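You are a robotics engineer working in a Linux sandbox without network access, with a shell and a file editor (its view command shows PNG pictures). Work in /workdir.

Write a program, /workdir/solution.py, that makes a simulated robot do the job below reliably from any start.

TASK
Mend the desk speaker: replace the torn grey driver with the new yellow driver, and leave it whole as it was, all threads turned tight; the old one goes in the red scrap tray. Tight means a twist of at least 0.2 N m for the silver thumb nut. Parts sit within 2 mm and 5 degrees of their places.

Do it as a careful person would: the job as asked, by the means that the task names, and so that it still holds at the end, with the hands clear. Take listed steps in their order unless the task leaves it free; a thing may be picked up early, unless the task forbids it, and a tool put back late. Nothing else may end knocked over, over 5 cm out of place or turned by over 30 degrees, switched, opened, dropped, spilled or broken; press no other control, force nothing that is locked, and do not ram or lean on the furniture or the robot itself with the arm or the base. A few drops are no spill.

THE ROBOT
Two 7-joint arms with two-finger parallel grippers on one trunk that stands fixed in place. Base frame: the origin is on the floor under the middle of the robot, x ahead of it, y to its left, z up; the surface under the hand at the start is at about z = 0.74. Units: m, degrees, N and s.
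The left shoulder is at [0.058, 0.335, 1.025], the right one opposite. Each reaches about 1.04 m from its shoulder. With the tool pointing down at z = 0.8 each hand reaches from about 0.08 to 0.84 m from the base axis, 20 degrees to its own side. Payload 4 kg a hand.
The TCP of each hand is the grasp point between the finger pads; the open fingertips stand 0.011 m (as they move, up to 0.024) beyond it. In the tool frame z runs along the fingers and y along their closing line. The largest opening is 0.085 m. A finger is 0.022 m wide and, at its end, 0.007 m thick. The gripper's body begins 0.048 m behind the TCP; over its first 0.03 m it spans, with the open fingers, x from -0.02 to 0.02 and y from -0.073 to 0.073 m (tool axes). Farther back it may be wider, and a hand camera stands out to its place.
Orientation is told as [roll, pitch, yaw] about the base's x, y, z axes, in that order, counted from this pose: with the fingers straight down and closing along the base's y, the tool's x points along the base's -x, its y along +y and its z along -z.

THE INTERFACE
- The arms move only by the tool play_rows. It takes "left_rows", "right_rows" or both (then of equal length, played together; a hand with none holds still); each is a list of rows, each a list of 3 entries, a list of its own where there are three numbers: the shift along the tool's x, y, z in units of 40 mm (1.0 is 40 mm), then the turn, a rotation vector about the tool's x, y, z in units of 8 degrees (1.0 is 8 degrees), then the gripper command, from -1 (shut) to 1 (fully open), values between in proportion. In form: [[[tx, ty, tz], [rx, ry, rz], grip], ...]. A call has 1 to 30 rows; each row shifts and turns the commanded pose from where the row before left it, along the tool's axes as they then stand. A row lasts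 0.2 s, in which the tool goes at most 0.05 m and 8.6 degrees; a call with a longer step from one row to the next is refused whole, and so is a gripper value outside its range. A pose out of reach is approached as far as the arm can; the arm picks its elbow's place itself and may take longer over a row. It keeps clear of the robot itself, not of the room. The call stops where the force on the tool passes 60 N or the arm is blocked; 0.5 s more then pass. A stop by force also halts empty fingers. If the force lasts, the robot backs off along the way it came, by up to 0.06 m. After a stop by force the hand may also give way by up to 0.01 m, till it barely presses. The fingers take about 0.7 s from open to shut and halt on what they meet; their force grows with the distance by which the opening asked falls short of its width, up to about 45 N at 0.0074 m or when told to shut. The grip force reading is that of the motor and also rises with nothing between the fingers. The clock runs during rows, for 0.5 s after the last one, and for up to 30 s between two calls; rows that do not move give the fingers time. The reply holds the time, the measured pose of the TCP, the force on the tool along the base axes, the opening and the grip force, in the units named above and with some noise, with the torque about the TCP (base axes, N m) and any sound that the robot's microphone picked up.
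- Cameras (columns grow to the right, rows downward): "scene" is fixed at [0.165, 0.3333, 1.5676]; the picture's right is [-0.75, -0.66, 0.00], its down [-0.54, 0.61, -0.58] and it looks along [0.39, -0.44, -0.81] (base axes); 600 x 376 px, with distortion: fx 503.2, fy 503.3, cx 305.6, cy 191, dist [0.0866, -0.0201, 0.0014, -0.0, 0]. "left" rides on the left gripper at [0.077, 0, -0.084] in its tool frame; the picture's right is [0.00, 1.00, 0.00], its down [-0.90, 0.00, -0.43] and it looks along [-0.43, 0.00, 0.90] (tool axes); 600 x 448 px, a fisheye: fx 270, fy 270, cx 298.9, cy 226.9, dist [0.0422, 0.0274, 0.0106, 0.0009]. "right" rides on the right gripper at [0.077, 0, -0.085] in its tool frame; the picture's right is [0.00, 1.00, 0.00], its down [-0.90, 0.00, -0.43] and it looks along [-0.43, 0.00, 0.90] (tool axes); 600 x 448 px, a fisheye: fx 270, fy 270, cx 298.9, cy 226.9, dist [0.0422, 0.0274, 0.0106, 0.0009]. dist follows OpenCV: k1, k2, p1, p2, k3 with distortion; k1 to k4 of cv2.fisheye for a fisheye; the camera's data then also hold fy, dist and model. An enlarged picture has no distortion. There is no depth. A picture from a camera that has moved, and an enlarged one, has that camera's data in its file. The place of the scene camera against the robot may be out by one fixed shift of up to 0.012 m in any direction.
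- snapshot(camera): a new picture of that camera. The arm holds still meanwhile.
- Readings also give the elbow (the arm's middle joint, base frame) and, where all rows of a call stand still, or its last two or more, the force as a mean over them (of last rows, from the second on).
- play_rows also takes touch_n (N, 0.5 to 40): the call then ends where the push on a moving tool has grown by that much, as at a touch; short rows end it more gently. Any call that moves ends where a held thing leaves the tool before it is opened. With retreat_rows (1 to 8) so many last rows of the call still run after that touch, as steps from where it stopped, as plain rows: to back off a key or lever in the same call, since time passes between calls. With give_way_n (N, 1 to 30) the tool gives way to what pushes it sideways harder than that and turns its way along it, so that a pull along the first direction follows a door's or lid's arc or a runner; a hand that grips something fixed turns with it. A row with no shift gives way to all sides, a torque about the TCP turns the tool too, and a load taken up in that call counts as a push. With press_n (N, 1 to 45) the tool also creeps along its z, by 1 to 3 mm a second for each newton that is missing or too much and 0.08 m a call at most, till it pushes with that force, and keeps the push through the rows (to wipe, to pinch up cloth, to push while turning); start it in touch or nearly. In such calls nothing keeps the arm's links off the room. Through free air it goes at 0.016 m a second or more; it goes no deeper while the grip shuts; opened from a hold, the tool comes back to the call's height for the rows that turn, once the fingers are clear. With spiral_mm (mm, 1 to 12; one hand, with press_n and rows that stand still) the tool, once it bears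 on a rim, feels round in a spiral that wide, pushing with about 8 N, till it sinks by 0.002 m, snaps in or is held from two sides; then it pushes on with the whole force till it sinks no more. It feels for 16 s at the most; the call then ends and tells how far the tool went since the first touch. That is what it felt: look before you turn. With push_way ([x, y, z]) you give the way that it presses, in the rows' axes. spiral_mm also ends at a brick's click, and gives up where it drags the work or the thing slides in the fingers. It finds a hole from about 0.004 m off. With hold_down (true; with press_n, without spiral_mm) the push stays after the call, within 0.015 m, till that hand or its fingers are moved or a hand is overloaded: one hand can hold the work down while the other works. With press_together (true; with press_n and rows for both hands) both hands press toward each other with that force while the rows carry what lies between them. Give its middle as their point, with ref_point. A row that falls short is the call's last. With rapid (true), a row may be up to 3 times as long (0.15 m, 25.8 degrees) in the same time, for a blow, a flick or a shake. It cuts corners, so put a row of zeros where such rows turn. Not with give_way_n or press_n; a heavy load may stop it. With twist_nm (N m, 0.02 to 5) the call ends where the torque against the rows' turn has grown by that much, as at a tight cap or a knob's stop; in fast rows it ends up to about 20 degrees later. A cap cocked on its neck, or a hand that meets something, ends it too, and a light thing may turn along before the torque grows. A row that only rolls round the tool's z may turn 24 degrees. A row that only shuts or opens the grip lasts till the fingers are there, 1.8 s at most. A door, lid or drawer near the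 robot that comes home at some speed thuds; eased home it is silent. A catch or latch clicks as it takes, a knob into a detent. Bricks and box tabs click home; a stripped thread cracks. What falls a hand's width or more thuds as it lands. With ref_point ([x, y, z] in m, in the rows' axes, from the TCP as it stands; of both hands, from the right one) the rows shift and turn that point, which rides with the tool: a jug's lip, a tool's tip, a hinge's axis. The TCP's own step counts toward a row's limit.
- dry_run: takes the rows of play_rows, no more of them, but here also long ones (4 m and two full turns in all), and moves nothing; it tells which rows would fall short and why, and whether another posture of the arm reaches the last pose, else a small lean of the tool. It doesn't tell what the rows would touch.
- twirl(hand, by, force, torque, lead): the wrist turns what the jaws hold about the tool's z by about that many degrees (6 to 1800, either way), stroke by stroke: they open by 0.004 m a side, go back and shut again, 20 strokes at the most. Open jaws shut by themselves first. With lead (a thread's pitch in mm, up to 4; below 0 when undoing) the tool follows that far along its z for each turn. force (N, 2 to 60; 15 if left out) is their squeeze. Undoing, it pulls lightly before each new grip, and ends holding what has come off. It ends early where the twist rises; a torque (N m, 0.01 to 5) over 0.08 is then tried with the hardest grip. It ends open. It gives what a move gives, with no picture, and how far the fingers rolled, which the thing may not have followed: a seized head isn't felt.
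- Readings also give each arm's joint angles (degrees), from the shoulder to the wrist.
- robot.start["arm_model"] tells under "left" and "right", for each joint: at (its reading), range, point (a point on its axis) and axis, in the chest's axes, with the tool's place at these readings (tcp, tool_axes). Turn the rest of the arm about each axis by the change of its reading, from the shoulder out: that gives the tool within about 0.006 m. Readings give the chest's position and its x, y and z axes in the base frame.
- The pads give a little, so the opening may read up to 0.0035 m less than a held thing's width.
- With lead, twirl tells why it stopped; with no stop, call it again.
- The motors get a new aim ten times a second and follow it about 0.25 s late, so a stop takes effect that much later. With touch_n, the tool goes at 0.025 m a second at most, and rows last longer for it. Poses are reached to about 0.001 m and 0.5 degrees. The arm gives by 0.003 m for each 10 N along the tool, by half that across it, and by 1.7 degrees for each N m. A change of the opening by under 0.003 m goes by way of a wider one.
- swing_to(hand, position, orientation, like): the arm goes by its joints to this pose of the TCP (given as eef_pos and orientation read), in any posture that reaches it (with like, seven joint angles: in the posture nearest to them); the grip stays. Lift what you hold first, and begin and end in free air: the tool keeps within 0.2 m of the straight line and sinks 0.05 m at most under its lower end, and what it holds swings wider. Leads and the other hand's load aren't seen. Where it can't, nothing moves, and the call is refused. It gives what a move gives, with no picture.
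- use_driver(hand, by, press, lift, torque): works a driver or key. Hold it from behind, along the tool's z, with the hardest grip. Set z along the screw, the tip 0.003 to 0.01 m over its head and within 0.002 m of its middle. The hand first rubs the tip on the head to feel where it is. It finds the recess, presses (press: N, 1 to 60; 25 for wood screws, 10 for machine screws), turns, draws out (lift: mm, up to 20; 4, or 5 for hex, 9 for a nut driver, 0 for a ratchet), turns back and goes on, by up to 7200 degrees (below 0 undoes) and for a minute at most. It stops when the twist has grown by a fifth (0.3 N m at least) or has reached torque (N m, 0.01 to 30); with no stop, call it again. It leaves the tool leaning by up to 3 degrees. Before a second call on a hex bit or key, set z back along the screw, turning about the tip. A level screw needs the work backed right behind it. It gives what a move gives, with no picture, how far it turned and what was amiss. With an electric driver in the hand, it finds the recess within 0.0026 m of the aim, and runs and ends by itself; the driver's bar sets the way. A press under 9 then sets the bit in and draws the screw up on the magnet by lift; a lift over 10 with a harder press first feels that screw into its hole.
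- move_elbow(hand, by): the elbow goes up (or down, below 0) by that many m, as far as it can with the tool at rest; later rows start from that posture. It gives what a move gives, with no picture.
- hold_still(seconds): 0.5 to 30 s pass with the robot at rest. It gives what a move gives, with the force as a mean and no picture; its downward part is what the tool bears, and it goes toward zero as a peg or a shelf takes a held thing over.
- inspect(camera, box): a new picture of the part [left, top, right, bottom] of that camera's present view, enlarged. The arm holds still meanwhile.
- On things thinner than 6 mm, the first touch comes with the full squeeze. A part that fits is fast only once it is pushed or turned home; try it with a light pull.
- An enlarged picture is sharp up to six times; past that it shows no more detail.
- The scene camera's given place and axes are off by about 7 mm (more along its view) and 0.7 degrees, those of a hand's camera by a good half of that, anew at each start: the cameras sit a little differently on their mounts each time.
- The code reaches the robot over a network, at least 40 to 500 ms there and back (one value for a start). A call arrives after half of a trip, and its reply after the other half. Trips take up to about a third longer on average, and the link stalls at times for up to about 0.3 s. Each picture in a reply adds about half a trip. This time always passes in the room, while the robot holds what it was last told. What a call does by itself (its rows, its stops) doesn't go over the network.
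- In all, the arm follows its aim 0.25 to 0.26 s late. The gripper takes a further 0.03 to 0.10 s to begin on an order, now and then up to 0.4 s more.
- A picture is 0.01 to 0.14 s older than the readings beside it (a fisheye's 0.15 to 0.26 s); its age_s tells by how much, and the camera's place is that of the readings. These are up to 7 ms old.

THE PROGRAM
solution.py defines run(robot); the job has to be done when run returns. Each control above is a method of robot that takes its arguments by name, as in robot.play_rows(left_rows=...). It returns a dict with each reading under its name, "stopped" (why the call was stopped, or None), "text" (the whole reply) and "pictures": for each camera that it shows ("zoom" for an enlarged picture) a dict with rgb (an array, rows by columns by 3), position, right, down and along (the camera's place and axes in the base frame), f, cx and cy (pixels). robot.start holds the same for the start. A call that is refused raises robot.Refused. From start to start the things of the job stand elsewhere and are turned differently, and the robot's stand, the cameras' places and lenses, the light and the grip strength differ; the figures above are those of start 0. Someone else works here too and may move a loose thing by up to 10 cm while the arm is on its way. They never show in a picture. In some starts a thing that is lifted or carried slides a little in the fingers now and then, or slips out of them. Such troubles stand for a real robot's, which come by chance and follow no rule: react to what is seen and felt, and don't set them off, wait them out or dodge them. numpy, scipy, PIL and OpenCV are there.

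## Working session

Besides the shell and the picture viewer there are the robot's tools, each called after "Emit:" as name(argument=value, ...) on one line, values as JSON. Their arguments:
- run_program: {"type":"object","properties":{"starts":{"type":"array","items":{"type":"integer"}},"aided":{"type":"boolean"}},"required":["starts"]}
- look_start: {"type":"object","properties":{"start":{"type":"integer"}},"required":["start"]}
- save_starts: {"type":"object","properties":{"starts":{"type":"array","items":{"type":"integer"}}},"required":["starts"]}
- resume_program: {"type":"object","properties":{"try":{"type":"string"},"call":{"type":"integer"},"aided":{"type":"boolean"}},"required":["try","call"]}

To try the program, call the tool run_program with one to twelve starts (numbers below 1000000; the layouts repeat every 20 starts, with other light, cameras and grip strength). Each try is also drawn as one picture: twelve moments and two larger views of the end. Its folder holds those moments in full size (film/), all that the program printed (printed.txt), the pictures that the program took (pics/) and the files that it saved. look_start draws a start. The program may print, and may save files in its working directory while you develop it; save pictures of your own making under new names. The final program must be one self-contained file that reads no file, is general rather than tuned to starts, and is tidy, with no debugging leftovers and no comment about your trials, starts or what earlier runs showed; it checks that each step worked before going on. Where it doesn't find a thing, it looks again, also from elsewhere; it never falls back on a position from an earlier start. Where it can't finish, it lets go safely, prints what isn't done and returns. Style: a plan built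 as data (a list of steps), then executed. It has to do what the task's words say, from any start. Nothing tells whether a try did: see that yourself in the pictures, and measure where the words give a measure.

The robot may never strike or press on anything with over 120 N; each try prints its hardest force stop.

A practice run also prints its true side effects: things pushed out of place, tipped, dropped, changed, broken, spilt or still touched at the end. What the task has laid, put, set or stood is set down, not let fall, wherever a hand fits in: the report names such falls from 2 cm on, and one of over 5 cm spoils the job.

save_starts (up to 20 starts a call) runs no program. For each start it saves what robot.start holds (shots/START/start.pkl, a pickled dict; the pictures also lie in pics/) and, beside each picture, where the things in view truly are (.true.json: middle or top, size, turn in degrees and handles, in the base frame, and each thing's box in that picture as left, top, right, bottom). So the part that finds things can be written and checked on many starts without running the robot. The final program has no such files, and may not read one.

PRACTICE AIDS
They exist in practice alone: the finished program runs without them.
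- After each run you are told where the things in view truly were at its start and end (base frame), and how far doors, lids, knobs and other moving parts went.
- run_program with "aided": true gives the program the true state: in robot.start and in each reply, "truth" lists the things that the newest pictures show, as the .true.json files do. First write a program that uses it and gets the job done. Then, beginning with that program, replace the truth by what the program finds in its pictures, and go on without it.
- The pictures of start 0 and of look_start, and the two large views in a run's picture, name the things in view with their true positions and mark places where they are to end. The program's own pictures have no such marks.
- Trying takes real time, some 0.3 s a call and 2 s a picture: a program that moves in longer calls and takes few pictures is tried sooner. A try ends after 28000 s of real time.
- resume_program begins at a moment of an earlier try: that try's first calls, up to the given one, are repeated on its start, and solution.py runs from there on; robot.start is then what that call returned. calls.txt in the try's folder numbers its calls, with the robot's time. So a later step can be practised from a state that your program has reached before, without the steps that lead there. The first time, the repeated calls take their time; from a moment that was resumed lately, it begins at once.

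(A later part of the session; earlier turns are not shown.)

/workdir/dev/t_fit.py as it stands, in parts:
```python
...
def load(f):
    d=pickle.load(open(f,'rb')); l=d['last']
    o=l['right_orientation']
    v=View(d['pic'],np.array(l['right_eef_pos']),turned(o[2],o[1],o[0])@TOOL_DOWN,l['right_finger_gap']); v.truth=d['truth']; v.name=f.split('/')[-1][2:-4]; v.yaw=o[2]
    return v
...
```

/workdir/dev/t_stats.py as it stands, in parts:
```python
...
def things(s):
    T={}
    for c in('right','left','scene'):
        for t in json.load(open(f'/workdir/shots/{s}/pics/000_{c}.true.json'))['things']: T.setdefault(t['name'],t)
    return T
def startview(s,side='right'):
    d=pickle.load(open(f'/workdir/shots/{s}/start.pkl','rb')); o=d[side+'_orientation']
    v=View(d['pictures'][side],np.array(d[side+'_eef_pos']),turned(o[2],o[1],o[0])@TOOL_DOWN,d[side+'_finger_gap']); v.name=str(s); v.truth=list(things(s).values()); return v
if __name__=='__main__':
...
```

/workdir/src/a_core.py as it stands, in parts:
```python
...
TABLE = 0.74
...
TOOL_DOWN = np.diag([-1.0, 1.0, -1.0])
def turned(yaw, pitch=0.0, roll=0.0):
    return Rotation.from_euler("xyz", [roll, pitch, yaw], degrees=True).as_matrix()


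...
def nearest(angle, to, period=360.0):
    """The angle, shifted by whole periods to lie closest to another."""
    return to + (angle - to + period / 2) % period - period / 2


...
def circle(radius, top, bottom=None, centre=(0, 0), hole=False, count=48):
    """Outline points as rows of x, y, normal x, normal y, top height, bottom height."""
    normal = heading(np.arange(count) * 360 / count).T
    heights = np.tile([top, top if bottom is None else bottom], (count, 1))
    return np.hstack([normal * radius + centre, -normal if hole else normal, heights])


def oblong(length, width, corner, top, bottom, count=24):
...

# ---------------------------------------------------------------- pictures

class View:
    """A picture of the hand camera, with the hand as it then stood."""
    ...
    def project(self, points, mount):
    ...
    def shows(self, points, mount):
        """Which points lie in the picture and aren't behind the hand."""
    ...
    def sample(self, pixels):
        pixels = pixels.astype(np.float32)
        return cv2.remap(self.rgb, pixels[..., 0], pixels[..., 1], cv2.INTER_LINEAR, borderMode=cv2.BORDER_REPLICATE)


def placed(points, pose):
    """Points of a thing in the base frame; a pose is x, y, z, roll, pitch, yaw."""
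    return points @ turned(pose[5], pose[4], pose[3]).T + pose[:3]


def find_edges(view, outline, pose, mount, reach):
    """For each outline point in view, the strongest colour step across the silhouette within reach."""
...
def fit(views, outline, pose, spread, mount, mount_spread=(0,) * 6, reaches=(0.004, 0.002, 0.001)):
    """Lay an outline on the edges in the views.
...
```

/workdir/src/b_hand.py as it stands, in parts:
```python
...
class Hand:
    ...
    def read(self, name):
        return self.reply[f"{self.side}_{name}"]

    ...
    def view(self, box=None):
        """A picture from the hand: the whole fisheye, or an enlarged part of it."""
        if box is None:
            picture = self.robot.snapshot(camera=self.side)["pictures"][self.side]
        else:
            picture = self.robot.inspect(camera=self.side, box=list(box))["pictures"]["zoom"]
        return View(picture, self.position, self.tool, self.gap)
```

View /tmp/m.png

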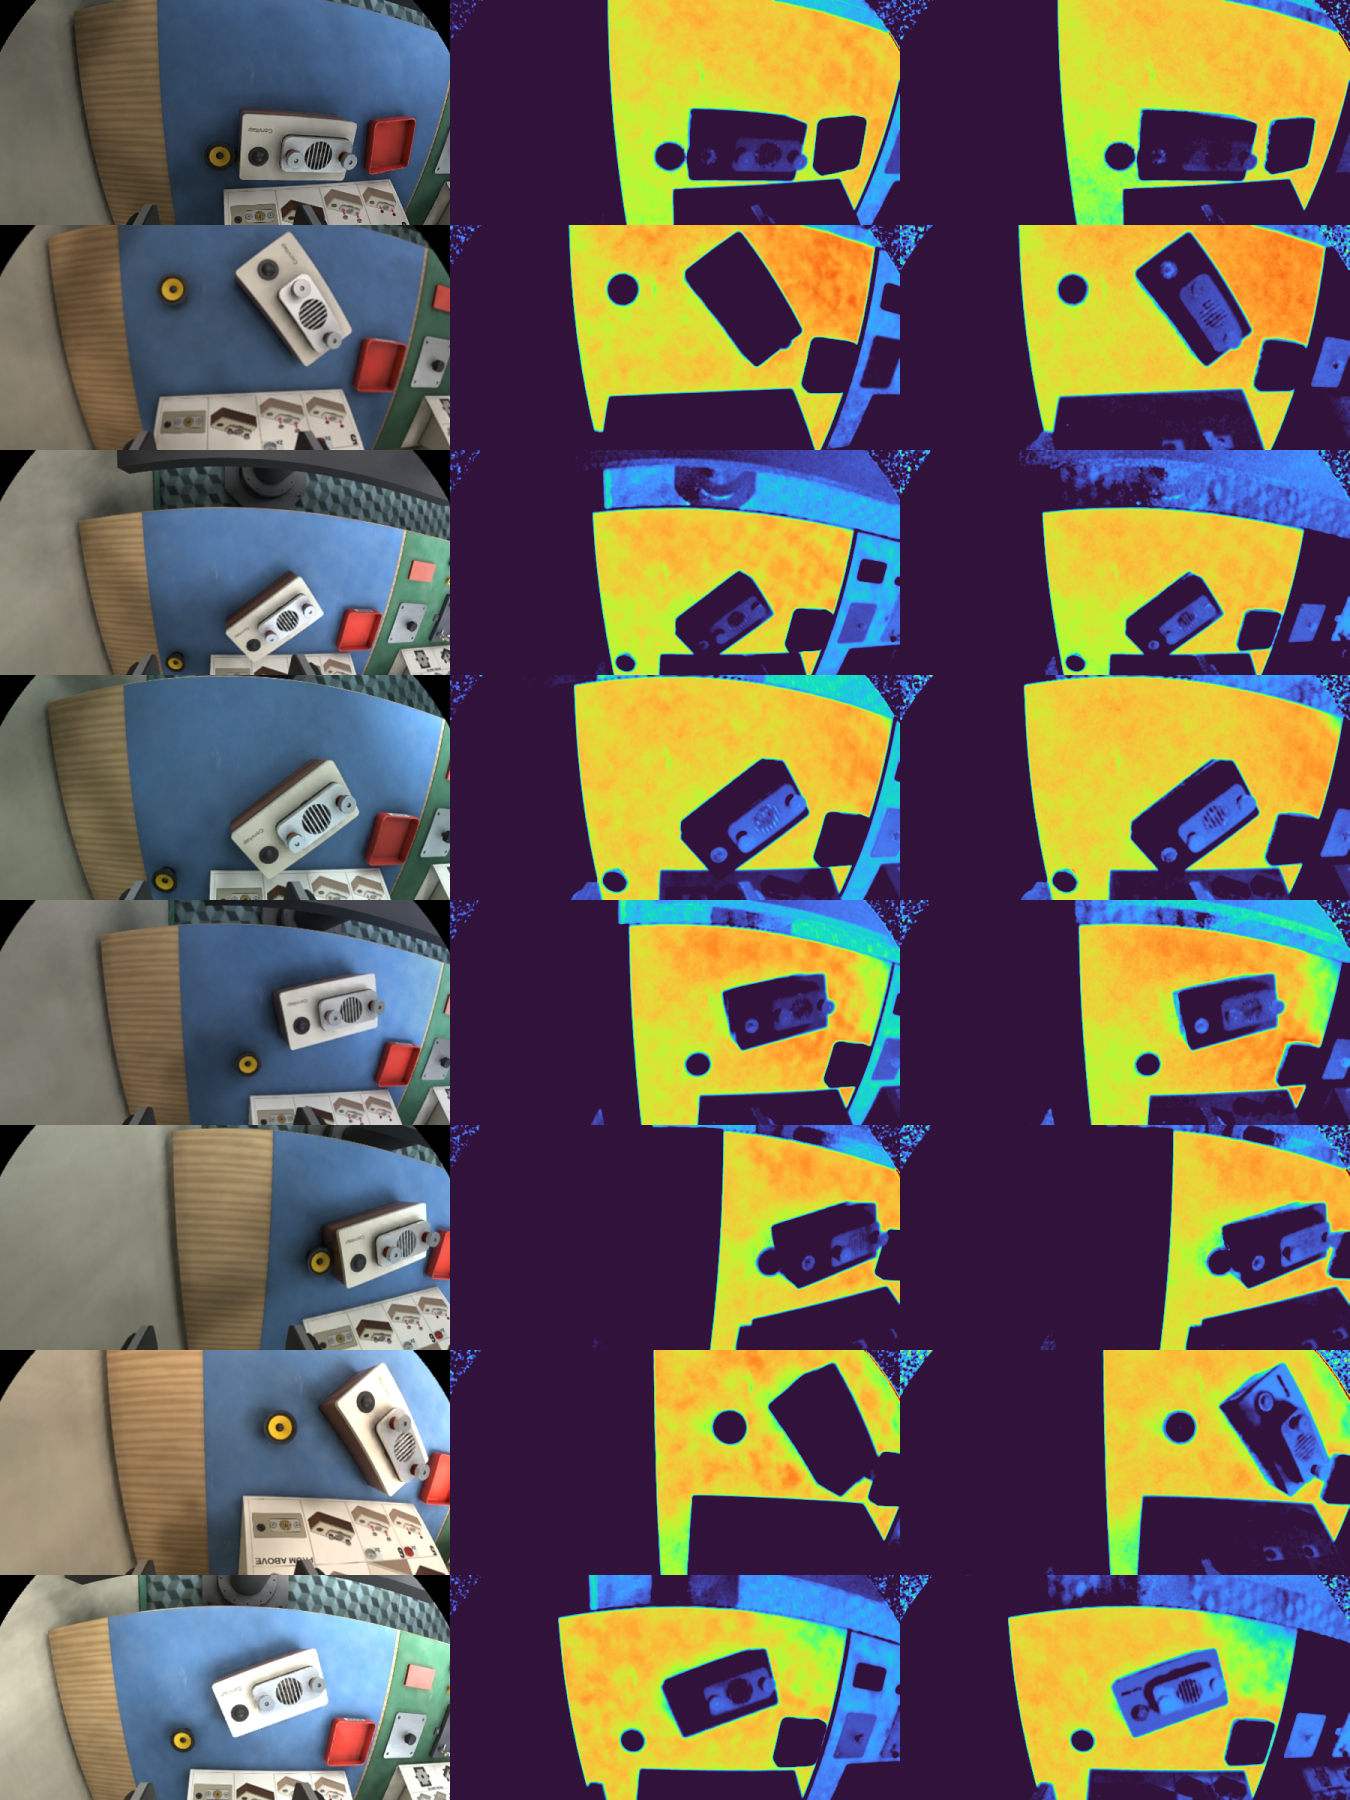

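```bash
cd /workdir; cat > src/c_find.py <<'E'
# ---------------------------------------------------------------- finding things

@dataclass(frozen=True, eq=False)
class Kind:
    """What a thing looks like from above, and how the fingers take it."""
    size: tuple          # length, width, height
    symmetry: int        # degrees after which it looks the same; 0 if it is round
    outline: np.ndarray  # its edges
    marks: tuple         # colours, each with the points where it shows
    grip: float = 0.0    # height of the fingertips over its underside


def ring(radius, centre=(0, 0)):
    return circle(radius, 0, centre=centre, count=12)[:, :2]


def frame(length, width):
    return oblong(length, width, 0.012, 0, 0, count=6)[:, :2]


def stud_holes(radius, top, bottom):
    return np.vstack([circle(radius, top, bottom, (x, 0), True, 16) for x in (-0.047, 0.047)])


TWEETER = (0.071, 0.012)
CABINET = Kind((0.2, 0.11, 0.072), 360,
               np.vstack([oblong(0.2, 0.11, 0.01, 0.072, np.nan), circle(0.017, 0.0725, centre=TWEETER)]),
               (("pale", frame(0.186, 0.096)), ("not pale", frame(0.214, 0.124)),
                ("dark", ring(0.01, TWEETER)), ("pale", ring(0.024, TWEETER))))
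TRAY = Kind((0.12, 0.12, 0.03), 90, oblong(0.12, 0.12, 0.015, 0.03, 0),
            (("red", frame(0.104, 0.104)), ("not red", frame(0.14, 0.14))))
NEW_DRIVER = Kind((0.056, 0.056, 0.036), 0, circle(0.0192, 0.0355),
                  (("yellow", ring(0.015)), ("not yellow", ring(0.023)), ("dark", ring(0.025)), ("some mat", ring(0.055))),
                  0.0308)
OLD_DRIVER = Kind((0.056, 0.056, 0.036), 0, np.vstack([circle(0.0192, 0.0355), circle(0.028, 0.036, np.nan)]),
                  (("grey", ring(0.015)), ("dark", ring(0.025)), ("not dark", ring(0.04))), 0.0308)
PLATE = Kind((0.123, 0.061, 0.004), 180,
             np.vstack([oblong(0.123, 0.061, 0.015, 0.004, 0), circle(0.024, 0.004, 0, hole=True), stud_holes(0.00375, 0.004, 0)]),
             (("dark", frame(0.112, 0.052)), ("not dark", frame(0.135, 0.073)), ("not dark", ring(0.017))), -0.0003)
GRILLE = Kind((0.122, 0.058, 0.009), 180,
              np.vstack([oblong(0.122, 0.058, 0.015, 0.009, 0.009), stud_holes(0.0035, 0.009, 0.009)]),
              (("grey", frame(0.112, 0.05)), ("not grey", frame(0.136, 0.072)), ("some pale", frame(0.1, 0.05))), 0.002)
WASHER = Kind((0.02, 0.02, 0.009), 0, circle(0.01, 0.009),
              (("red", ring(0.007)), ("not red", ring(0.014)), ("not red", ring(0.02))), 0.0015)
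NUT = Kind((0.026, 0.026, 0.014), 0, np.vstack([circle(0.013, 0.014), circle(0.0033, 0.014, count=16)]),
           (("grey", ring(0.006)), ("grey", ring(0.0105)), ("not grey", ring(0.017)), ("mat", ring(0.03))), 0.002)


def chart(view, mount, points):
    """The colours that a view shows at these points, and which of them it shows at all."""
    def tints(rgb):
        log = np.log(rgb + 3)
        return log[..., 0] - log[..., 1], log[..., 2] - log[..., 1], rgb[..., 0]

    red, blue, light = tints(view.rgb[::4, ::4])
    blueish = (blue - red > 0.3) & (blue > 0.1)
    mat_blue, mat_light = (np.median((blue - red)[blueish]), np.median(light[blueish])) if blueish.any() else (0.55, 65)
    red, blue, light = tints(view.sample(view.project(points, mount)))
    mat = blue - red > 0.45 * mat_blue
    grey = ~mat & (abs(red) < 0.3) & (blue > -0.4)
    pale = grey & (light > min(1.7 * mat_light, 170))
    return {"seen": view.shows(points, mount), "mat": mat, "bare": blue - red > 0.62 * mat_blue, "grey": grey, "pale": pale,
            "dark": grey & ~pale, "red": red > 0.65, "yellow": (blue < -0.75) & (red < 0.65)}


def search(view, mount, kind, around, reach, floor=TABLE):
    """Poses near a place at which a view shows the marks of a kind of thing, the best first, with their scores."""
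    cell = np.clip(kind.size[0] / 40, 0.001, 0.003)
    margin = int(max(np.linalg.norm(points, axis=1).max() for _, points in kind.marks) / cell) + 1
    half = int(reach / cell)
    steps = np.arange(-half - margin, half + margin + 1) * cell
    grid = np.dstack(np.broadcast_arrays(around[0] + steps[:, None], around[1] + steps, floor + kind.size[2]))
    colours = chart(view, mount, grid)
    layers = [np.where(colours["seen"], 2 * (colours[name.split()[-1]] ^ name.startswith("not")), 1).astype(np.uint8)
              for name, _ in kind.marks]
    yaws, side = np.arange(0, kind.symmetry or 1, 5), 2 * half + 1
    scores = np.ones((len(yaws), side, side), np.float32)
    for score, yaw in zip(scores, yaws):
        for layer, (name, points) in zip(layers, kind.marks):
            corners = np.round(points @ turned(yaw)[:2, :2].T / cell).astype(int) + margin
            hits = sum(layer[i:i + side, j:j + side] for i, j in corners) * np.float32(0.5 / len(points))
            score *= np.minimum(3 * hits, 1) if name.startswith("some") else hits
    best, found = cv2.GaussianBlur(scores.max(0), (0, 0), 1), []
    while best.max() > 0.3 and len(found) < 4:
        i, j = np.unravel_index(best.argmax(), best.shape)
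        pose = [*grid[i + margin, j + margin, :2], floor, 0, 0, yaws[scores[:, i, j].argmax()]]
        found.append((np.array(pose, float), scores[:, i, j].max()))
        cv2.circle(best, (int(j), int(i)), int(0.8 * kind.size[1] / cell), 0, -1)
    return found
E
sed -i '1i from dataclasses import dataclass\n' src/a_core.py
cat > dev/lib.py <<'E'
import sys,os,json,glob,pickle,time
for f in sorted(glob.glob('/workdir/src/[a-d]_*.py')): exec(compile(open(f).read(),f,'exec'))
np.set_printoptions(precision=4, suppress=True, linewidth=170)
def load(f):
    d=pickle.load(open(f,'rb')); l=d['last']; o=l['right_orientation']
    v=View(d['pic'],np.array(l['right_eef_pos']),turned(o[2],o[1],o[0])@TOOL_DOWN,l['right_finger_gap']); v.truth=d['truth']; v.name=f.split('/')[-1][2:-4]; v.yaw=o[2]; v.extra=d
    return v
def truth(v,name,near=None):
    c=[t for t in v.truth if name in t['name'] and 'centre' in t]
    if near is not None: c.sort(key=lambda t:np.linalg.norm(np.array(t['centre'][:2])-near[:2]))
    return c[0] if c else None
def draw(v,outline,pose,mount,K=2,im=None):
    if im is None:
        im=cv2.resize(v.data['rgb'],None,fx=K,fy=K,interpolation=cv2.INTER_CUBIC); cv2.putText(im,v.name,(4,24),0,0.9,(0,255,0),2)
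    e=find_edges(v,outline,pose,mount,0.001)
    if e:
        uv=v.project(placed(e[0],pose),mount)
        for a,b,n,s in zip(uv,e[1],e[2],e[3]):
            ok=s and abs((a-b)@n)<1.2
            cv2.circle(im,tuple(np.round(((a+.5)*K-.5)*8).astype(int)),12,(0,255,0) if ok else (255,0,255),-1,cv2.LINE_AA,3)
    return im
def sheet(ims,cols=3,W=600,out='/tmp/m.png'):
    ims=[cv2.resize(i,(W,int(W*i.shape[0]/i.shape[1])),interpolation=cv2.INTER_AREA) for i in ims]
    H=max(i.shape[0] for i in ims); ims=[np.pad(i,((0,H-i.shape[0]),(0,0),(0,0))) for i in ims]
    while len(ims)%cols: ims.append(ims[0]*0)
    cv2.imwrite(out,np.vstack([np.hstack(ims[i:i+cols]) for i in range(0,len(ims),cols)])[...,::-1])
def things(s):
    T={}
    for c in('right','left','scene'):
        for t in json.load(open(f'/workdir/shots/{s}/pics/000_{c}.true.json'))['things']: T.setdefault(t['name'],t)
    return T
def startview(s,side='right'):
    d=pickle.load(open(f'/workdir/shots/{s}/start.pkl','rb')); o=d[side+'_orientation']
    v=View(d['pictures'][side],np.array(d[side+'_eef_pos']),turned(o[2],o[1],o[0])@TOOL_DOWN,d[side+'_finger_gap']); v.name=str(s); v.truth=list(things(s).values()); return v
STARTS=list(range(20))+list(range(100,120))
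E
cat > dev/t_search.py <<'E'
from lib import *
m=np.zeros(6)
for s in STARTS:
    v=startview(s); out='%3d'%s
    for name,kind in (('cabinet',CABINET),('red scrap',TRAY),('yellow driver',NEW_DRIVER)):
        t0=time.time(); f=search(v,m,kind,[.5,-.17],.45); t=truth(v,name); out+=' | %.1fs'%(time.time()-t0)
        for p,sc in f[:2]:
            q,_,sh=fit([v],kind.outline,p,[.01,.01,0,0,0,4 if kind.symmetry else 0],m,reaches=(.008,.004,.002))
            out+=' [%.2f %.2f e%3.0f %3.0f]'%(sc,sh,np.linalg.norm(q[:2]-t['centre'][:2])*1e3 if t else -1,nearest(q[5]-t['yaw'],0,kind.symmetry) if kind.symmetry else 0)
    print(out)
E
cd dev; python3 t_search.py
```

```text
  0 | 0.1s [0.96 0.70 e  4   0] [0.39 0.45 e131 -123] | 0.0s [0.88 0.50 e 10   4] [0.38 0.29 e250 -34] | 0.2s [1.00 1.00 e  3   0]
  1 | 0.1s [0.82 0.90 e  5  -0] [0.34 0.67 e134 141] | 0.0s [0.47 0.31 e 31   9] [0.38 0.38 e761 -16] | 0.1s [1.00 1.00 e  3   0]
  2 | 0.1s [1.00 0.91 e  6   0] [0.32 0.50 e 97 -79] | 0.0s [1.00 0.62 e 12  -1] [0.36 0.74 e207   1] | 0.1s [1.00 1.00 e  5   0]
  3 | 0.1s [0.92 0.92 e  2   0] [0.36 0.56 e107 -95] | 0.0s [0.94 0.70 e  7   1] [0.38 0.47 e640 -27] | 0.1s [1.00 1.00 e  1   0]
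  4 | 0.1s [0.96 0.97 e  1  -0] [0.35 0.54 e100 -89] | 0.0s [1.00 0.69 e  1  -0] [0.38 0.47 e191   5] | 0.1s [1.00 1.00 e  2   0]
  5 | 0.1s [0.96 0.94 e  2   1] [0.33 0.48 e144 169] | 0.0s [0.56 0.58 e  4   3] [0.37 0.21 e378  44] | 0.2s [1.00 1.00 e  1   0]
  6 | 0.1s [0.92 0.94 e  7   0] | 0.0s [0.69 0.66 e  8   5] [0.36 0.33 e325  31] | 0.1s [1.00 1.00 e  7   0]
  7 | 0.1s [0.96 0.97 e  6  -1] [0.36 0.54 e139 176] | 0.0s [1.00 0.75 e  8   0] [0.36 0.55 e294 -11] | 0.1s [0.83 0.83 e  5   0]
  8 | 0.1s [1.00 1.00 e  3   0] [0.42 0.33 e260 -160] | 0.0s [0.88 0.82 e  2   2] [0.35 0.62 e768 -14] | 0.1s
  9 | 0.1s [0.80 0.89 e  5  -0] [0.33 0.64 e136 136] | 0.0s [0.47 0.44 e 12 -21] [0.38 0.43 e371 -15] | 0.1s [1.00 1.00 e  4   0]
 10 | 0.1s [0.68 0.54 e 18  11] [0.35 0.52 e124 123] | 0.0s [0.59 0.30 e  2 -10] [0.36 0.69 e320 -13] | 0.1s
 11 | 0.1s [1.00 0.94 e  0   1] [0.33 0.70 e127 124] | 0.0s [1.00 0.74 e  1   1] [0.36 0.15 e267 -26] | 0.1s [1.00 1.00 e  0   0] [0.35 0.52 e602   0]
 12 | 0.1s [0.96 0.88 e  0   0] | 0.0s [1.00 0.56 e  4   0] [0.36 0.28 e235  -0] | 0.1s [1.00 1.00 e  3   0]
 13 | 0.1s [0.83 0.88 e  5   0] | 0.0s [0.47 0.45 e 19  -3] [0.38 0.53 e726 -28] | 0.1s [1.00 1.00 e  4   0]
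 14 | 0.1s [0.64 0.99 e  9   0] [0.35 0.81 e129 -124] | 0.0s [0.38 0.48 e448  17] [0.33 0.79 e569   1] | 0.1s [1.00 1.00 e  7   0]
 15 | 0.1s [0.56 0.98 e  7   2] [0.42 0.48 e114 -95] | 0.0s [0.38 0.35 e485 -43] [0.33 1.00 e615  31] | 0.1s [1.00 1.00 e  7   0]
 16 | 0.1s [0.88 0.80 e  2   0] [0.38 0.62 e135 137] | 0.0s [1.00 0.59 e  9   1] [0.37 0.47 e649 -12] | 0.1s [1.00 0.94 e  3   0]
 17 | 0.1s [0.92 0.92 e  3  -0] | 0.0s [1.00 0.73 e  4  -0] [0.37 0.21 e666  42] | 0.1s [1.00 1.00 e  3   0]
 18 | 0.1s [0.50 1.00 e  7  -0] | 0.0s [0.36 0.62 e474  16] [0.33 1.00 e681  -4] | 0.1s [1.00 1.00 e  7   0]
 19 | 0.1s [0.96 0.93 e  1   0] | 0.0s [1.00 0.86 e  4  -0] [0.38 0.07 e238  15] | 0.1s [1.00 1.00 e  3   0]
100 | 0.1s [0.88 0.91 e  9   0] [0.38 0.57 e119 -124] | 0.0s [0.78 0.52 e 13  -3] [0.38 0.06 e687 -30] | 0.1s [1.00 1.00 e 10   0]
101 | 0.1s [0.51 0.90 e  3   2] | 0.0s [0.38 0.13 e415  14] [0.34 0.55 e163 -31] | 0.1s [1.00 1.00 e  2   0]
102 | 0.1s [0.96 0.79 e  4   1] | 0.0s [1.00 0.51 e 12   0] [0.36 0.29 e183  -8] | 0.1s [1.00 1.00 e  4   0]
103 | 0.1s [1.00 0.75 e  5   1] [0.33 0.57 e101 -94] | 0.0s [1.00 0.66 e  5   0] [0.37 0.37 e274   5] | 0.1s [1.00 1.00 e  5   0]
104 | 0.1s [1.00 0.60 e  9   0] [0.36 0.47 e 94 -87] | 0.0s [1.00 0.59 e 18   0] [0.36 0.52 e200  10] | 0.1s [1.00 1.00 e  9   0]
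105 | 0.1s [0.64 1.00 e  5   1] [0.34 0.53 e140 -152] | 0.0s [0.38 0.82 e446 -39] [0.33 1.00 e583  32] | 0.1s [1.00 1.00 e  4   0]
106 | 0.1s [0.84 0.88 e  5   0] [0.34 0.67 e 86 -75] | 0.0s [0.94 0.81 e  9  -0] [0.36 0.29 e324  17] | 0.1s [1.00 1.00 e  3   0]
107 | 0.1s [0.96 0.74 e  1  -0] | 0.0s [0.73 0.46 e 16  -0] [0.38 0.09 e650 -43] | 0.1s [1.00 1.00 e  3   0]
108 | 0.1s [0.75 1.00 e  5  -0] [0.36 0.61 e138 162] | 0.0s [0.39 0.50 e 22  12] [0.37 0.23 e787 -32] | 0.1s
109 | 0.1s [0.66 0.96 e  8  -1] [0.33 0.76 e144 -163] | 0.0s [0.42 0.59 e  6  -3] [0.38 0.31 e379 -17] | 0.1s [1.00 1.00 e  6   0]
110 | 0.1s [0.58 0.66 e 23   4] [0.33 0.39 e146 142] | 0.0s [1.00 0.48 e 10   0] [0.36 0.12 e207 -28] | 0.1s
111 | 0.1s [0.96 0.79 e  4  -0] [0.34 0.79 e133 132] | 0.0s [0.90 0.80 e 11   0] [0.38 0.23 e668 -14] | 0.1s [1.00 1.00 e  1   0]
112 | 0.1s [0.96 0.96 e  2   1] [0.34 0.78 e126 125] | 0.0s [1.00 0.71 e  1  -0] [0.38 0.57 e588  -5] | 0.1s [1.00 1.00 e  5   0]
113 | 0.1s [0.92 0.76 e  5   1] [0.34 0.64 e133 136] | 0.0s [0.63 0.46 e 18   0] [0.38 0.13 e327  15] | 0.1s [1.00 1.00 e  3   0]
114 | 0.1s [0.68 1.00 e 10  -0] | 0.0s [0.38 0.06 e443  15] [0.33 0.71 e540  -3] | 0.1s [0.92 1.00 e  9   0]
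115 | 0.1s [0.84 0.93 e  7   0] [0.34 0.55 e 94 -80] | 0.0s [0.46 0.41 e 35  -4] [0.36 0.24 e389 -44] | 0.1s [1.00 1.00 e  6   0]
116 | 0.1s [0.88 0.83 e  7   1] [0.35 0.59 e149 -180] | 0.0s [0.94 0.76 e 15  -1] [0.38 0.16 e630 -29] | 0.1s [0.88 1.00 e  6   0]
117 | 0.1s [0.84 0.93 e  4   0] | 0.0s [0.96 0.40 e 10  -4] [0.36 0.13 e700 -31] | 0.1s [1.00 1.00 e  5   0]
118 | 0.1s [1.00 0.94 e  1  -0] | 0.0s [0.81 0.81 e  4   1] [0.38 0.43 e306   7] | 0.1s [1.00 1.00 e  1   0]
119 | 0.1s [0.96 0.83 e  6  -0] | 0.0s [1.00 0.60 e  5  -1] [0.38 0.37 e566  -6] | 0.1s [1.00 1.00 e  6   0]
```

```bash
cd /workdir/dev; cat > t_search2.py <<'E'
from lib import *
m=np.array([0.0012,0.0015,-0.0093,0.2412,-0.4395,0.2428])
K={'nut':('silver thumb',NUT),'wash':('washer',WASHER),'grille':('grille',GRILLE),'plate':('clamp',PLATE),'new':('yellow driver',NEW_DRIVER),'old':('grey driver',OLD_DRIVER),'tray':('red scrap',TRAY)}
ims=[]
def go(v,key,reach,floor=TABLE,show=True):
    name,kind=K[key]; t=truth(v,name,v.tcp); t0=time.time()
    f=search(v,m,kind,v.tcp,reach,floor); out='%-18s %-6s %.2fs'%(v.name,key,time.time()-t0); im=None
    for p,sc in f:
        q,_,sh=fit([v],kind.outline,p,[.005,.005,0,0,0,4 if kind.symmetry else 0],m); t=truth(v,name,q)
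        out+=' [%.2f %.2f e%s %3.0f]'%(sc,sh,np.round((q[:2]-t['centre'][:2])*1e3,1) if t else -1,nearest(q[5]-t['yaw'],0,kind.symmetry) if kind.symmetry else 0)
        if sc>.5: im=draw(v,kind.outline,q,m,im=im)
    if im is not None and show: ims.append(im)
    print(out)
for f in sorted(glob.glob('../runs/01[02]_start0/z_*table*.pkl'))+sorted(glob.glob('../runs/007_start0/z_table*.pkl')):
    v=load(f); key=v.name.split('_')[-1].rstrip('AB'); go(v,key,.12,.782 if key=='old' else TABLE,'010' in f)
for n in ('overview','overview_zoom'):
  v=load('../runs/007_start0/z_%s.pkl'%n)
  for key in K: go(v,key,.35,show=key in('tray','old'))
for n in ('over_tray','tray'): go(load('../runs/007_start0/z_%s.pkl'%n),'tray',.12)
sheet(ims,4,450)
E
python3 t_search2.py
```

```text
009_table_old      old    0.01s [1.00 0.64 e[ 1.2 -0.9]   0] [0.34 0.28 e[ -2.7 -93. ]   0]
017_table_new      new    0.01s [1.00 1.00 e[ 1.  -0.5]   0]
028_table_plate    plate  0.01s [1.00 0.70 e[ 1.1 -1.7]  -0] [0.43 0.12 e[12.8 83. ] -11] [0.45 0.14 e[  0.2 -82.9]   3] [0.35 0.10 e[71.5 44.7] -61]
039_table_grille   grille 0.02s [1.00 0.70 e[ 1.5 -1.2]   0] [0.55 0.51 e[ 31.8 -36.8] -90] [0.54 0.27 e[-28.9  31.5] -89] [0.49 0.21 e[-31.1 -34.6]  80]
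050_table_wash     wash   0.02s [1.00 1.00 e[ 1.1 -0.7]   0] [1.00 1.00 e[ 0.5 -0.1]   0] [0.36 0.21 e[-7.2 31.6]   0] [0.35 0.00 e[-16.4  24.1]   0]
061_table_wash     wash   0.02s [0.96 1.00 e[ 1.  -0.5]   0] [0.36 1.00 e[-5.4 32.2]   0] [0.35 0.00 e[-15.3 -27.1]   0]
072_table_nut      nut    0.02s [1.00 0.97 e[ 1.  -0.5]   0] [0.96 1.00 e[ 0.7 -0.4]   0]
003_table_wash     wash   0.02s [1.00 1.00 e[ 0.8 -0.7]   0] [1.00 1.00 e[ 0.4 -0. ]   0] [0.36 0.22 e[-9.6 32.1]   0] [0.36 0.00 e[-17.7  24.5]   0]
035_table_nut      nut    0.02s [1.00 0.97 e[ 0.9 -0.6]   0] [0.96 1.00 e[ 0.7 -0.6]   0] [0.36 0.19 e[-67.4 -37.5]   0]
063_table_grille   grille 0.02s [1.00 0.70 e[ 1.5 -1.5]   0] [0.54 0.52 e[ 31.8 -37. ]  90] [0.51 0.27 e[-28.8  32.7]  89] [0.47 0.55 e[-32.1 -34.1] -89]
table_grille       grille 0.02s [1.00 0.70 e[ 1.2 -1.3]  -0] [0.56 0.34 e[ 31.4 -37.1]  89] [0.48 0.32 e[-29.2  31.6] -89] [0.45 0.18 e[-31.4 -34.8] -71]
table_nutA         nut    0.02s [0.96 1.00 e[ 0.3 -1.8]   0]
table_nutB         nut    0.02s [1.00 1.00 e[ 0.6 -1.5]   0] [0.96 0.97 e[ 1.1 -1.4]   0]
table_plate        plate  0.01s [1.00 0.71 e[ 1.2 -1.9]  -0] [0.43 0.18 e[ -2.5 -87.1]   4] [0.37 0.16 e[12.5 83.1] -11] [0.33 0.07 e[-37.5  68.5]  55]
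table_washA        wash   0.02s [1.00 1.00 e[ 1.2 -1. ]   0] [0.36 0.00 e[ 28.7 -19.1]   0] [0.36 0.06 e[-34.4 -16.1]   0]
table_washB        wash   0.02s [1.00 1.00 e[ 1.2 -0.9]   0] [1.00 1.00 e[ 0.5 -0.9]   0] [0.36 0.15 e[-32.5 -16.9]   0] [0.36 0.00 e[ 27.2 -18.3]   0]
overview           nut    0.26s [1.00 0.95 e[ 1.9 -1.2]   0] [1.00 0.89 e[ 2.5 -1. ]   0] [0.42 0.38 e[-14.3 371.2]   0] [0.42 0.33 e[ 15.3 275. ]   0]
overview           wash   0.18s [1.00 0.85 e[ 2.7 -0.7]   0] [1.00 0.88 e[ 2.2 -0.8]   0] [0.33 0.25 e[-183.3   26.8]   0] [0.33 0.00 e[-182.2  341.6]   0]
overview           grille 0.05s [1.00 0.89 e[ 1.8 -0.7]   0] [0.54 0.20 e[ 148.9 -107.4] -89] [0.53 0.19 e[158.6  87. ]  79] [0.52 0.32 e[106.9 -66.3]   2]
overview           plate  0.04s [1.00 0.85 e[ 1.7 -1. ]  -1] [0.47 0.27 e[ -2.4 -90. ]  -7] [0.53 0.16 e[ 182.2 -137.7]  88] [0.46 0.20 e[ 148.6 -423.4] -27]
overview           new    0.11s [1.00 0.98 e[2.3 0.1]   0]
overview           old    0.10s [1.00 0.21 e[ -76.1 -220.3]   0] [0.61 0.20 e[-200.2 -134.7]   0] [0.61 0.34 e[-197.1  -57.2]   0] [0.50 0.27 e[-160.9  103.8]   0]Traceback (most recent call last):
  File "/workdir/dev/t_search2.py", line 18, in <module>
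    for key in K: go(v,key,.35,show=key in('tray','old'))
                  ~~^^^^^^^^^^^^^^^^^^^^^^^^^^^^^^^^^^^^^
  File "/workdir/dev/t_search2.py", line 10, in go
    out+=' [%.2f %.2f e%s %3.0f]'%(sc,sh,np.round((q[:2]-t['centre'][:2])*1e3,1) if t else -1,nearest(q[5]-t['yaw'],0,kind.symmetry) if kind.symmetry else 0)
                                                                                                           ~^^^^^^^
TypeError: 'NoneType' object is not subscriptable
```

View /tmp/m.png

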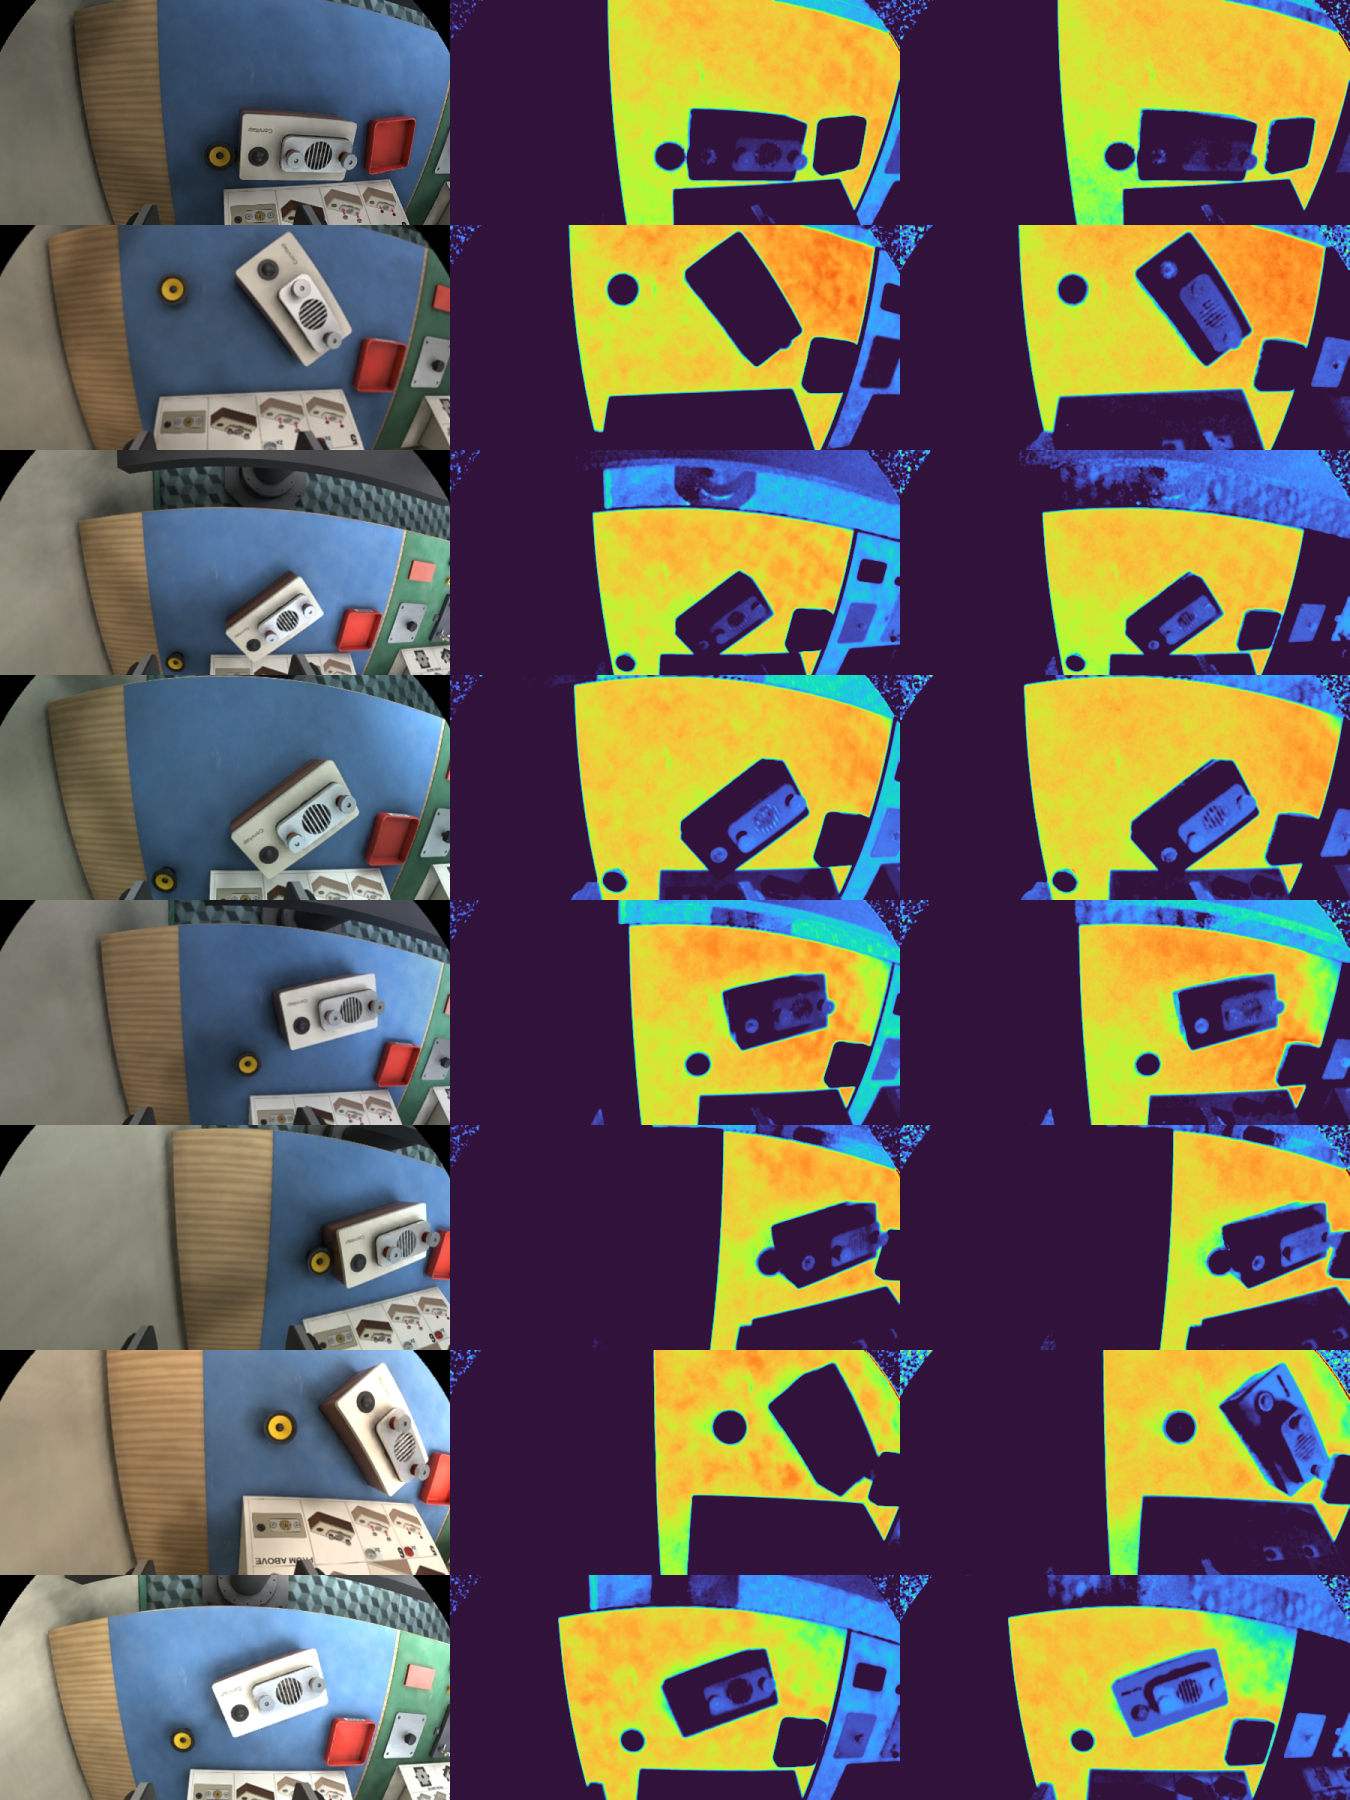

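```bash
cd /workdir/dev; sed -i 's/0,kind.symmetry) if kind.symmetry else 0)/0,kind.symmetry) if kind.symmetry and t else 0)/' t_search2.py; python3 t_search2.py | tail -12
```

```text
overview           new    0.09s [1.00 0.98 e[2.3 0.1]   0]
overview           old    0.09s [1.00 0.21 e[ -76.1 -220.3]   0] [0.61 0.20 e[-200.2 -134.7]   0] [0.61 0.34 e[-197.1  -57.2]   0] [0.50 0.27 e[-160.9  103.8]   0]
overview           tray   0.02s [0.55 0.45 e-1   0] [0.38 0.00 e-1   0] [0.38 0.05 e-1   0] [0.33 0.96 e-1   0]
overview_zoom      nut    0.13s [1.00 0.97 e[ 1.  -1.3]   0] [1.00 0.92 e[ 1.5 -0.8]   0] [0.42 0.36 e[-14.6 371.1]   0] [0.42 0.31 e[ 15.7 274.1]   0]
overview_zoom      wash   0.12s [1.00 0.92 e[ 1.9 -0.5]   0] [1.00 0.88 e[ 1.2 -0.6]   0] [0.44 0.38 e[318.3 287.1]   0] [0.49 0.48 e[306.7 271.3]   0]
overview_zoom      grille 0.03s [1.00 0.91 e[ 1.6 -0.5]   0] [0.56 0.43 e[ 8.9 71.8]  -5] [0.54 0.24 e[ 148.9 -104.4] -85] [0.53 0.16 e[108.1  53.9] -10]
overview_zoom      plate  0.03s [1.00 0.79 e[ 2.3 -1. ]  -1] [0.50 0.18 e[ 182.3 -144.7] -90] [0.52 0.16 e[ 143.2 -420. ] -40] [0.40 0.29 e[225.9 180.6]   1]
overview_zoom      new    0.06s [1.00 0.98 e[ 1.4 -0.4]   0]
overview_zoom      old    0.06s [0.92 0.24 e[ -73.2 -221.2]   0] [1.00 0.76 e[2.7 1.1]   0] [0.58 0.29 e[-200.  -134.5]   0] [0.62 0.27 e[-46.5 102.4]   0]
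overview_zoom      tray   0.02s [1.00 0.79 e-1   0] [0.38 0.10 e-1   0] [0.38 0.00 e-1   0] [0.33 0.08 e-1   0]
over_tray          tray   0.01s [0.83 0.80 e[0.9 0.3]  -0]
tray               tray   0.01s [1.00 1.00 e[ 1.1 -0.8]  -0] [0.33 0.08 e[-95.7  11.7] -18] [0.33 0.12 e[  1.9 -99.7]   5]
```

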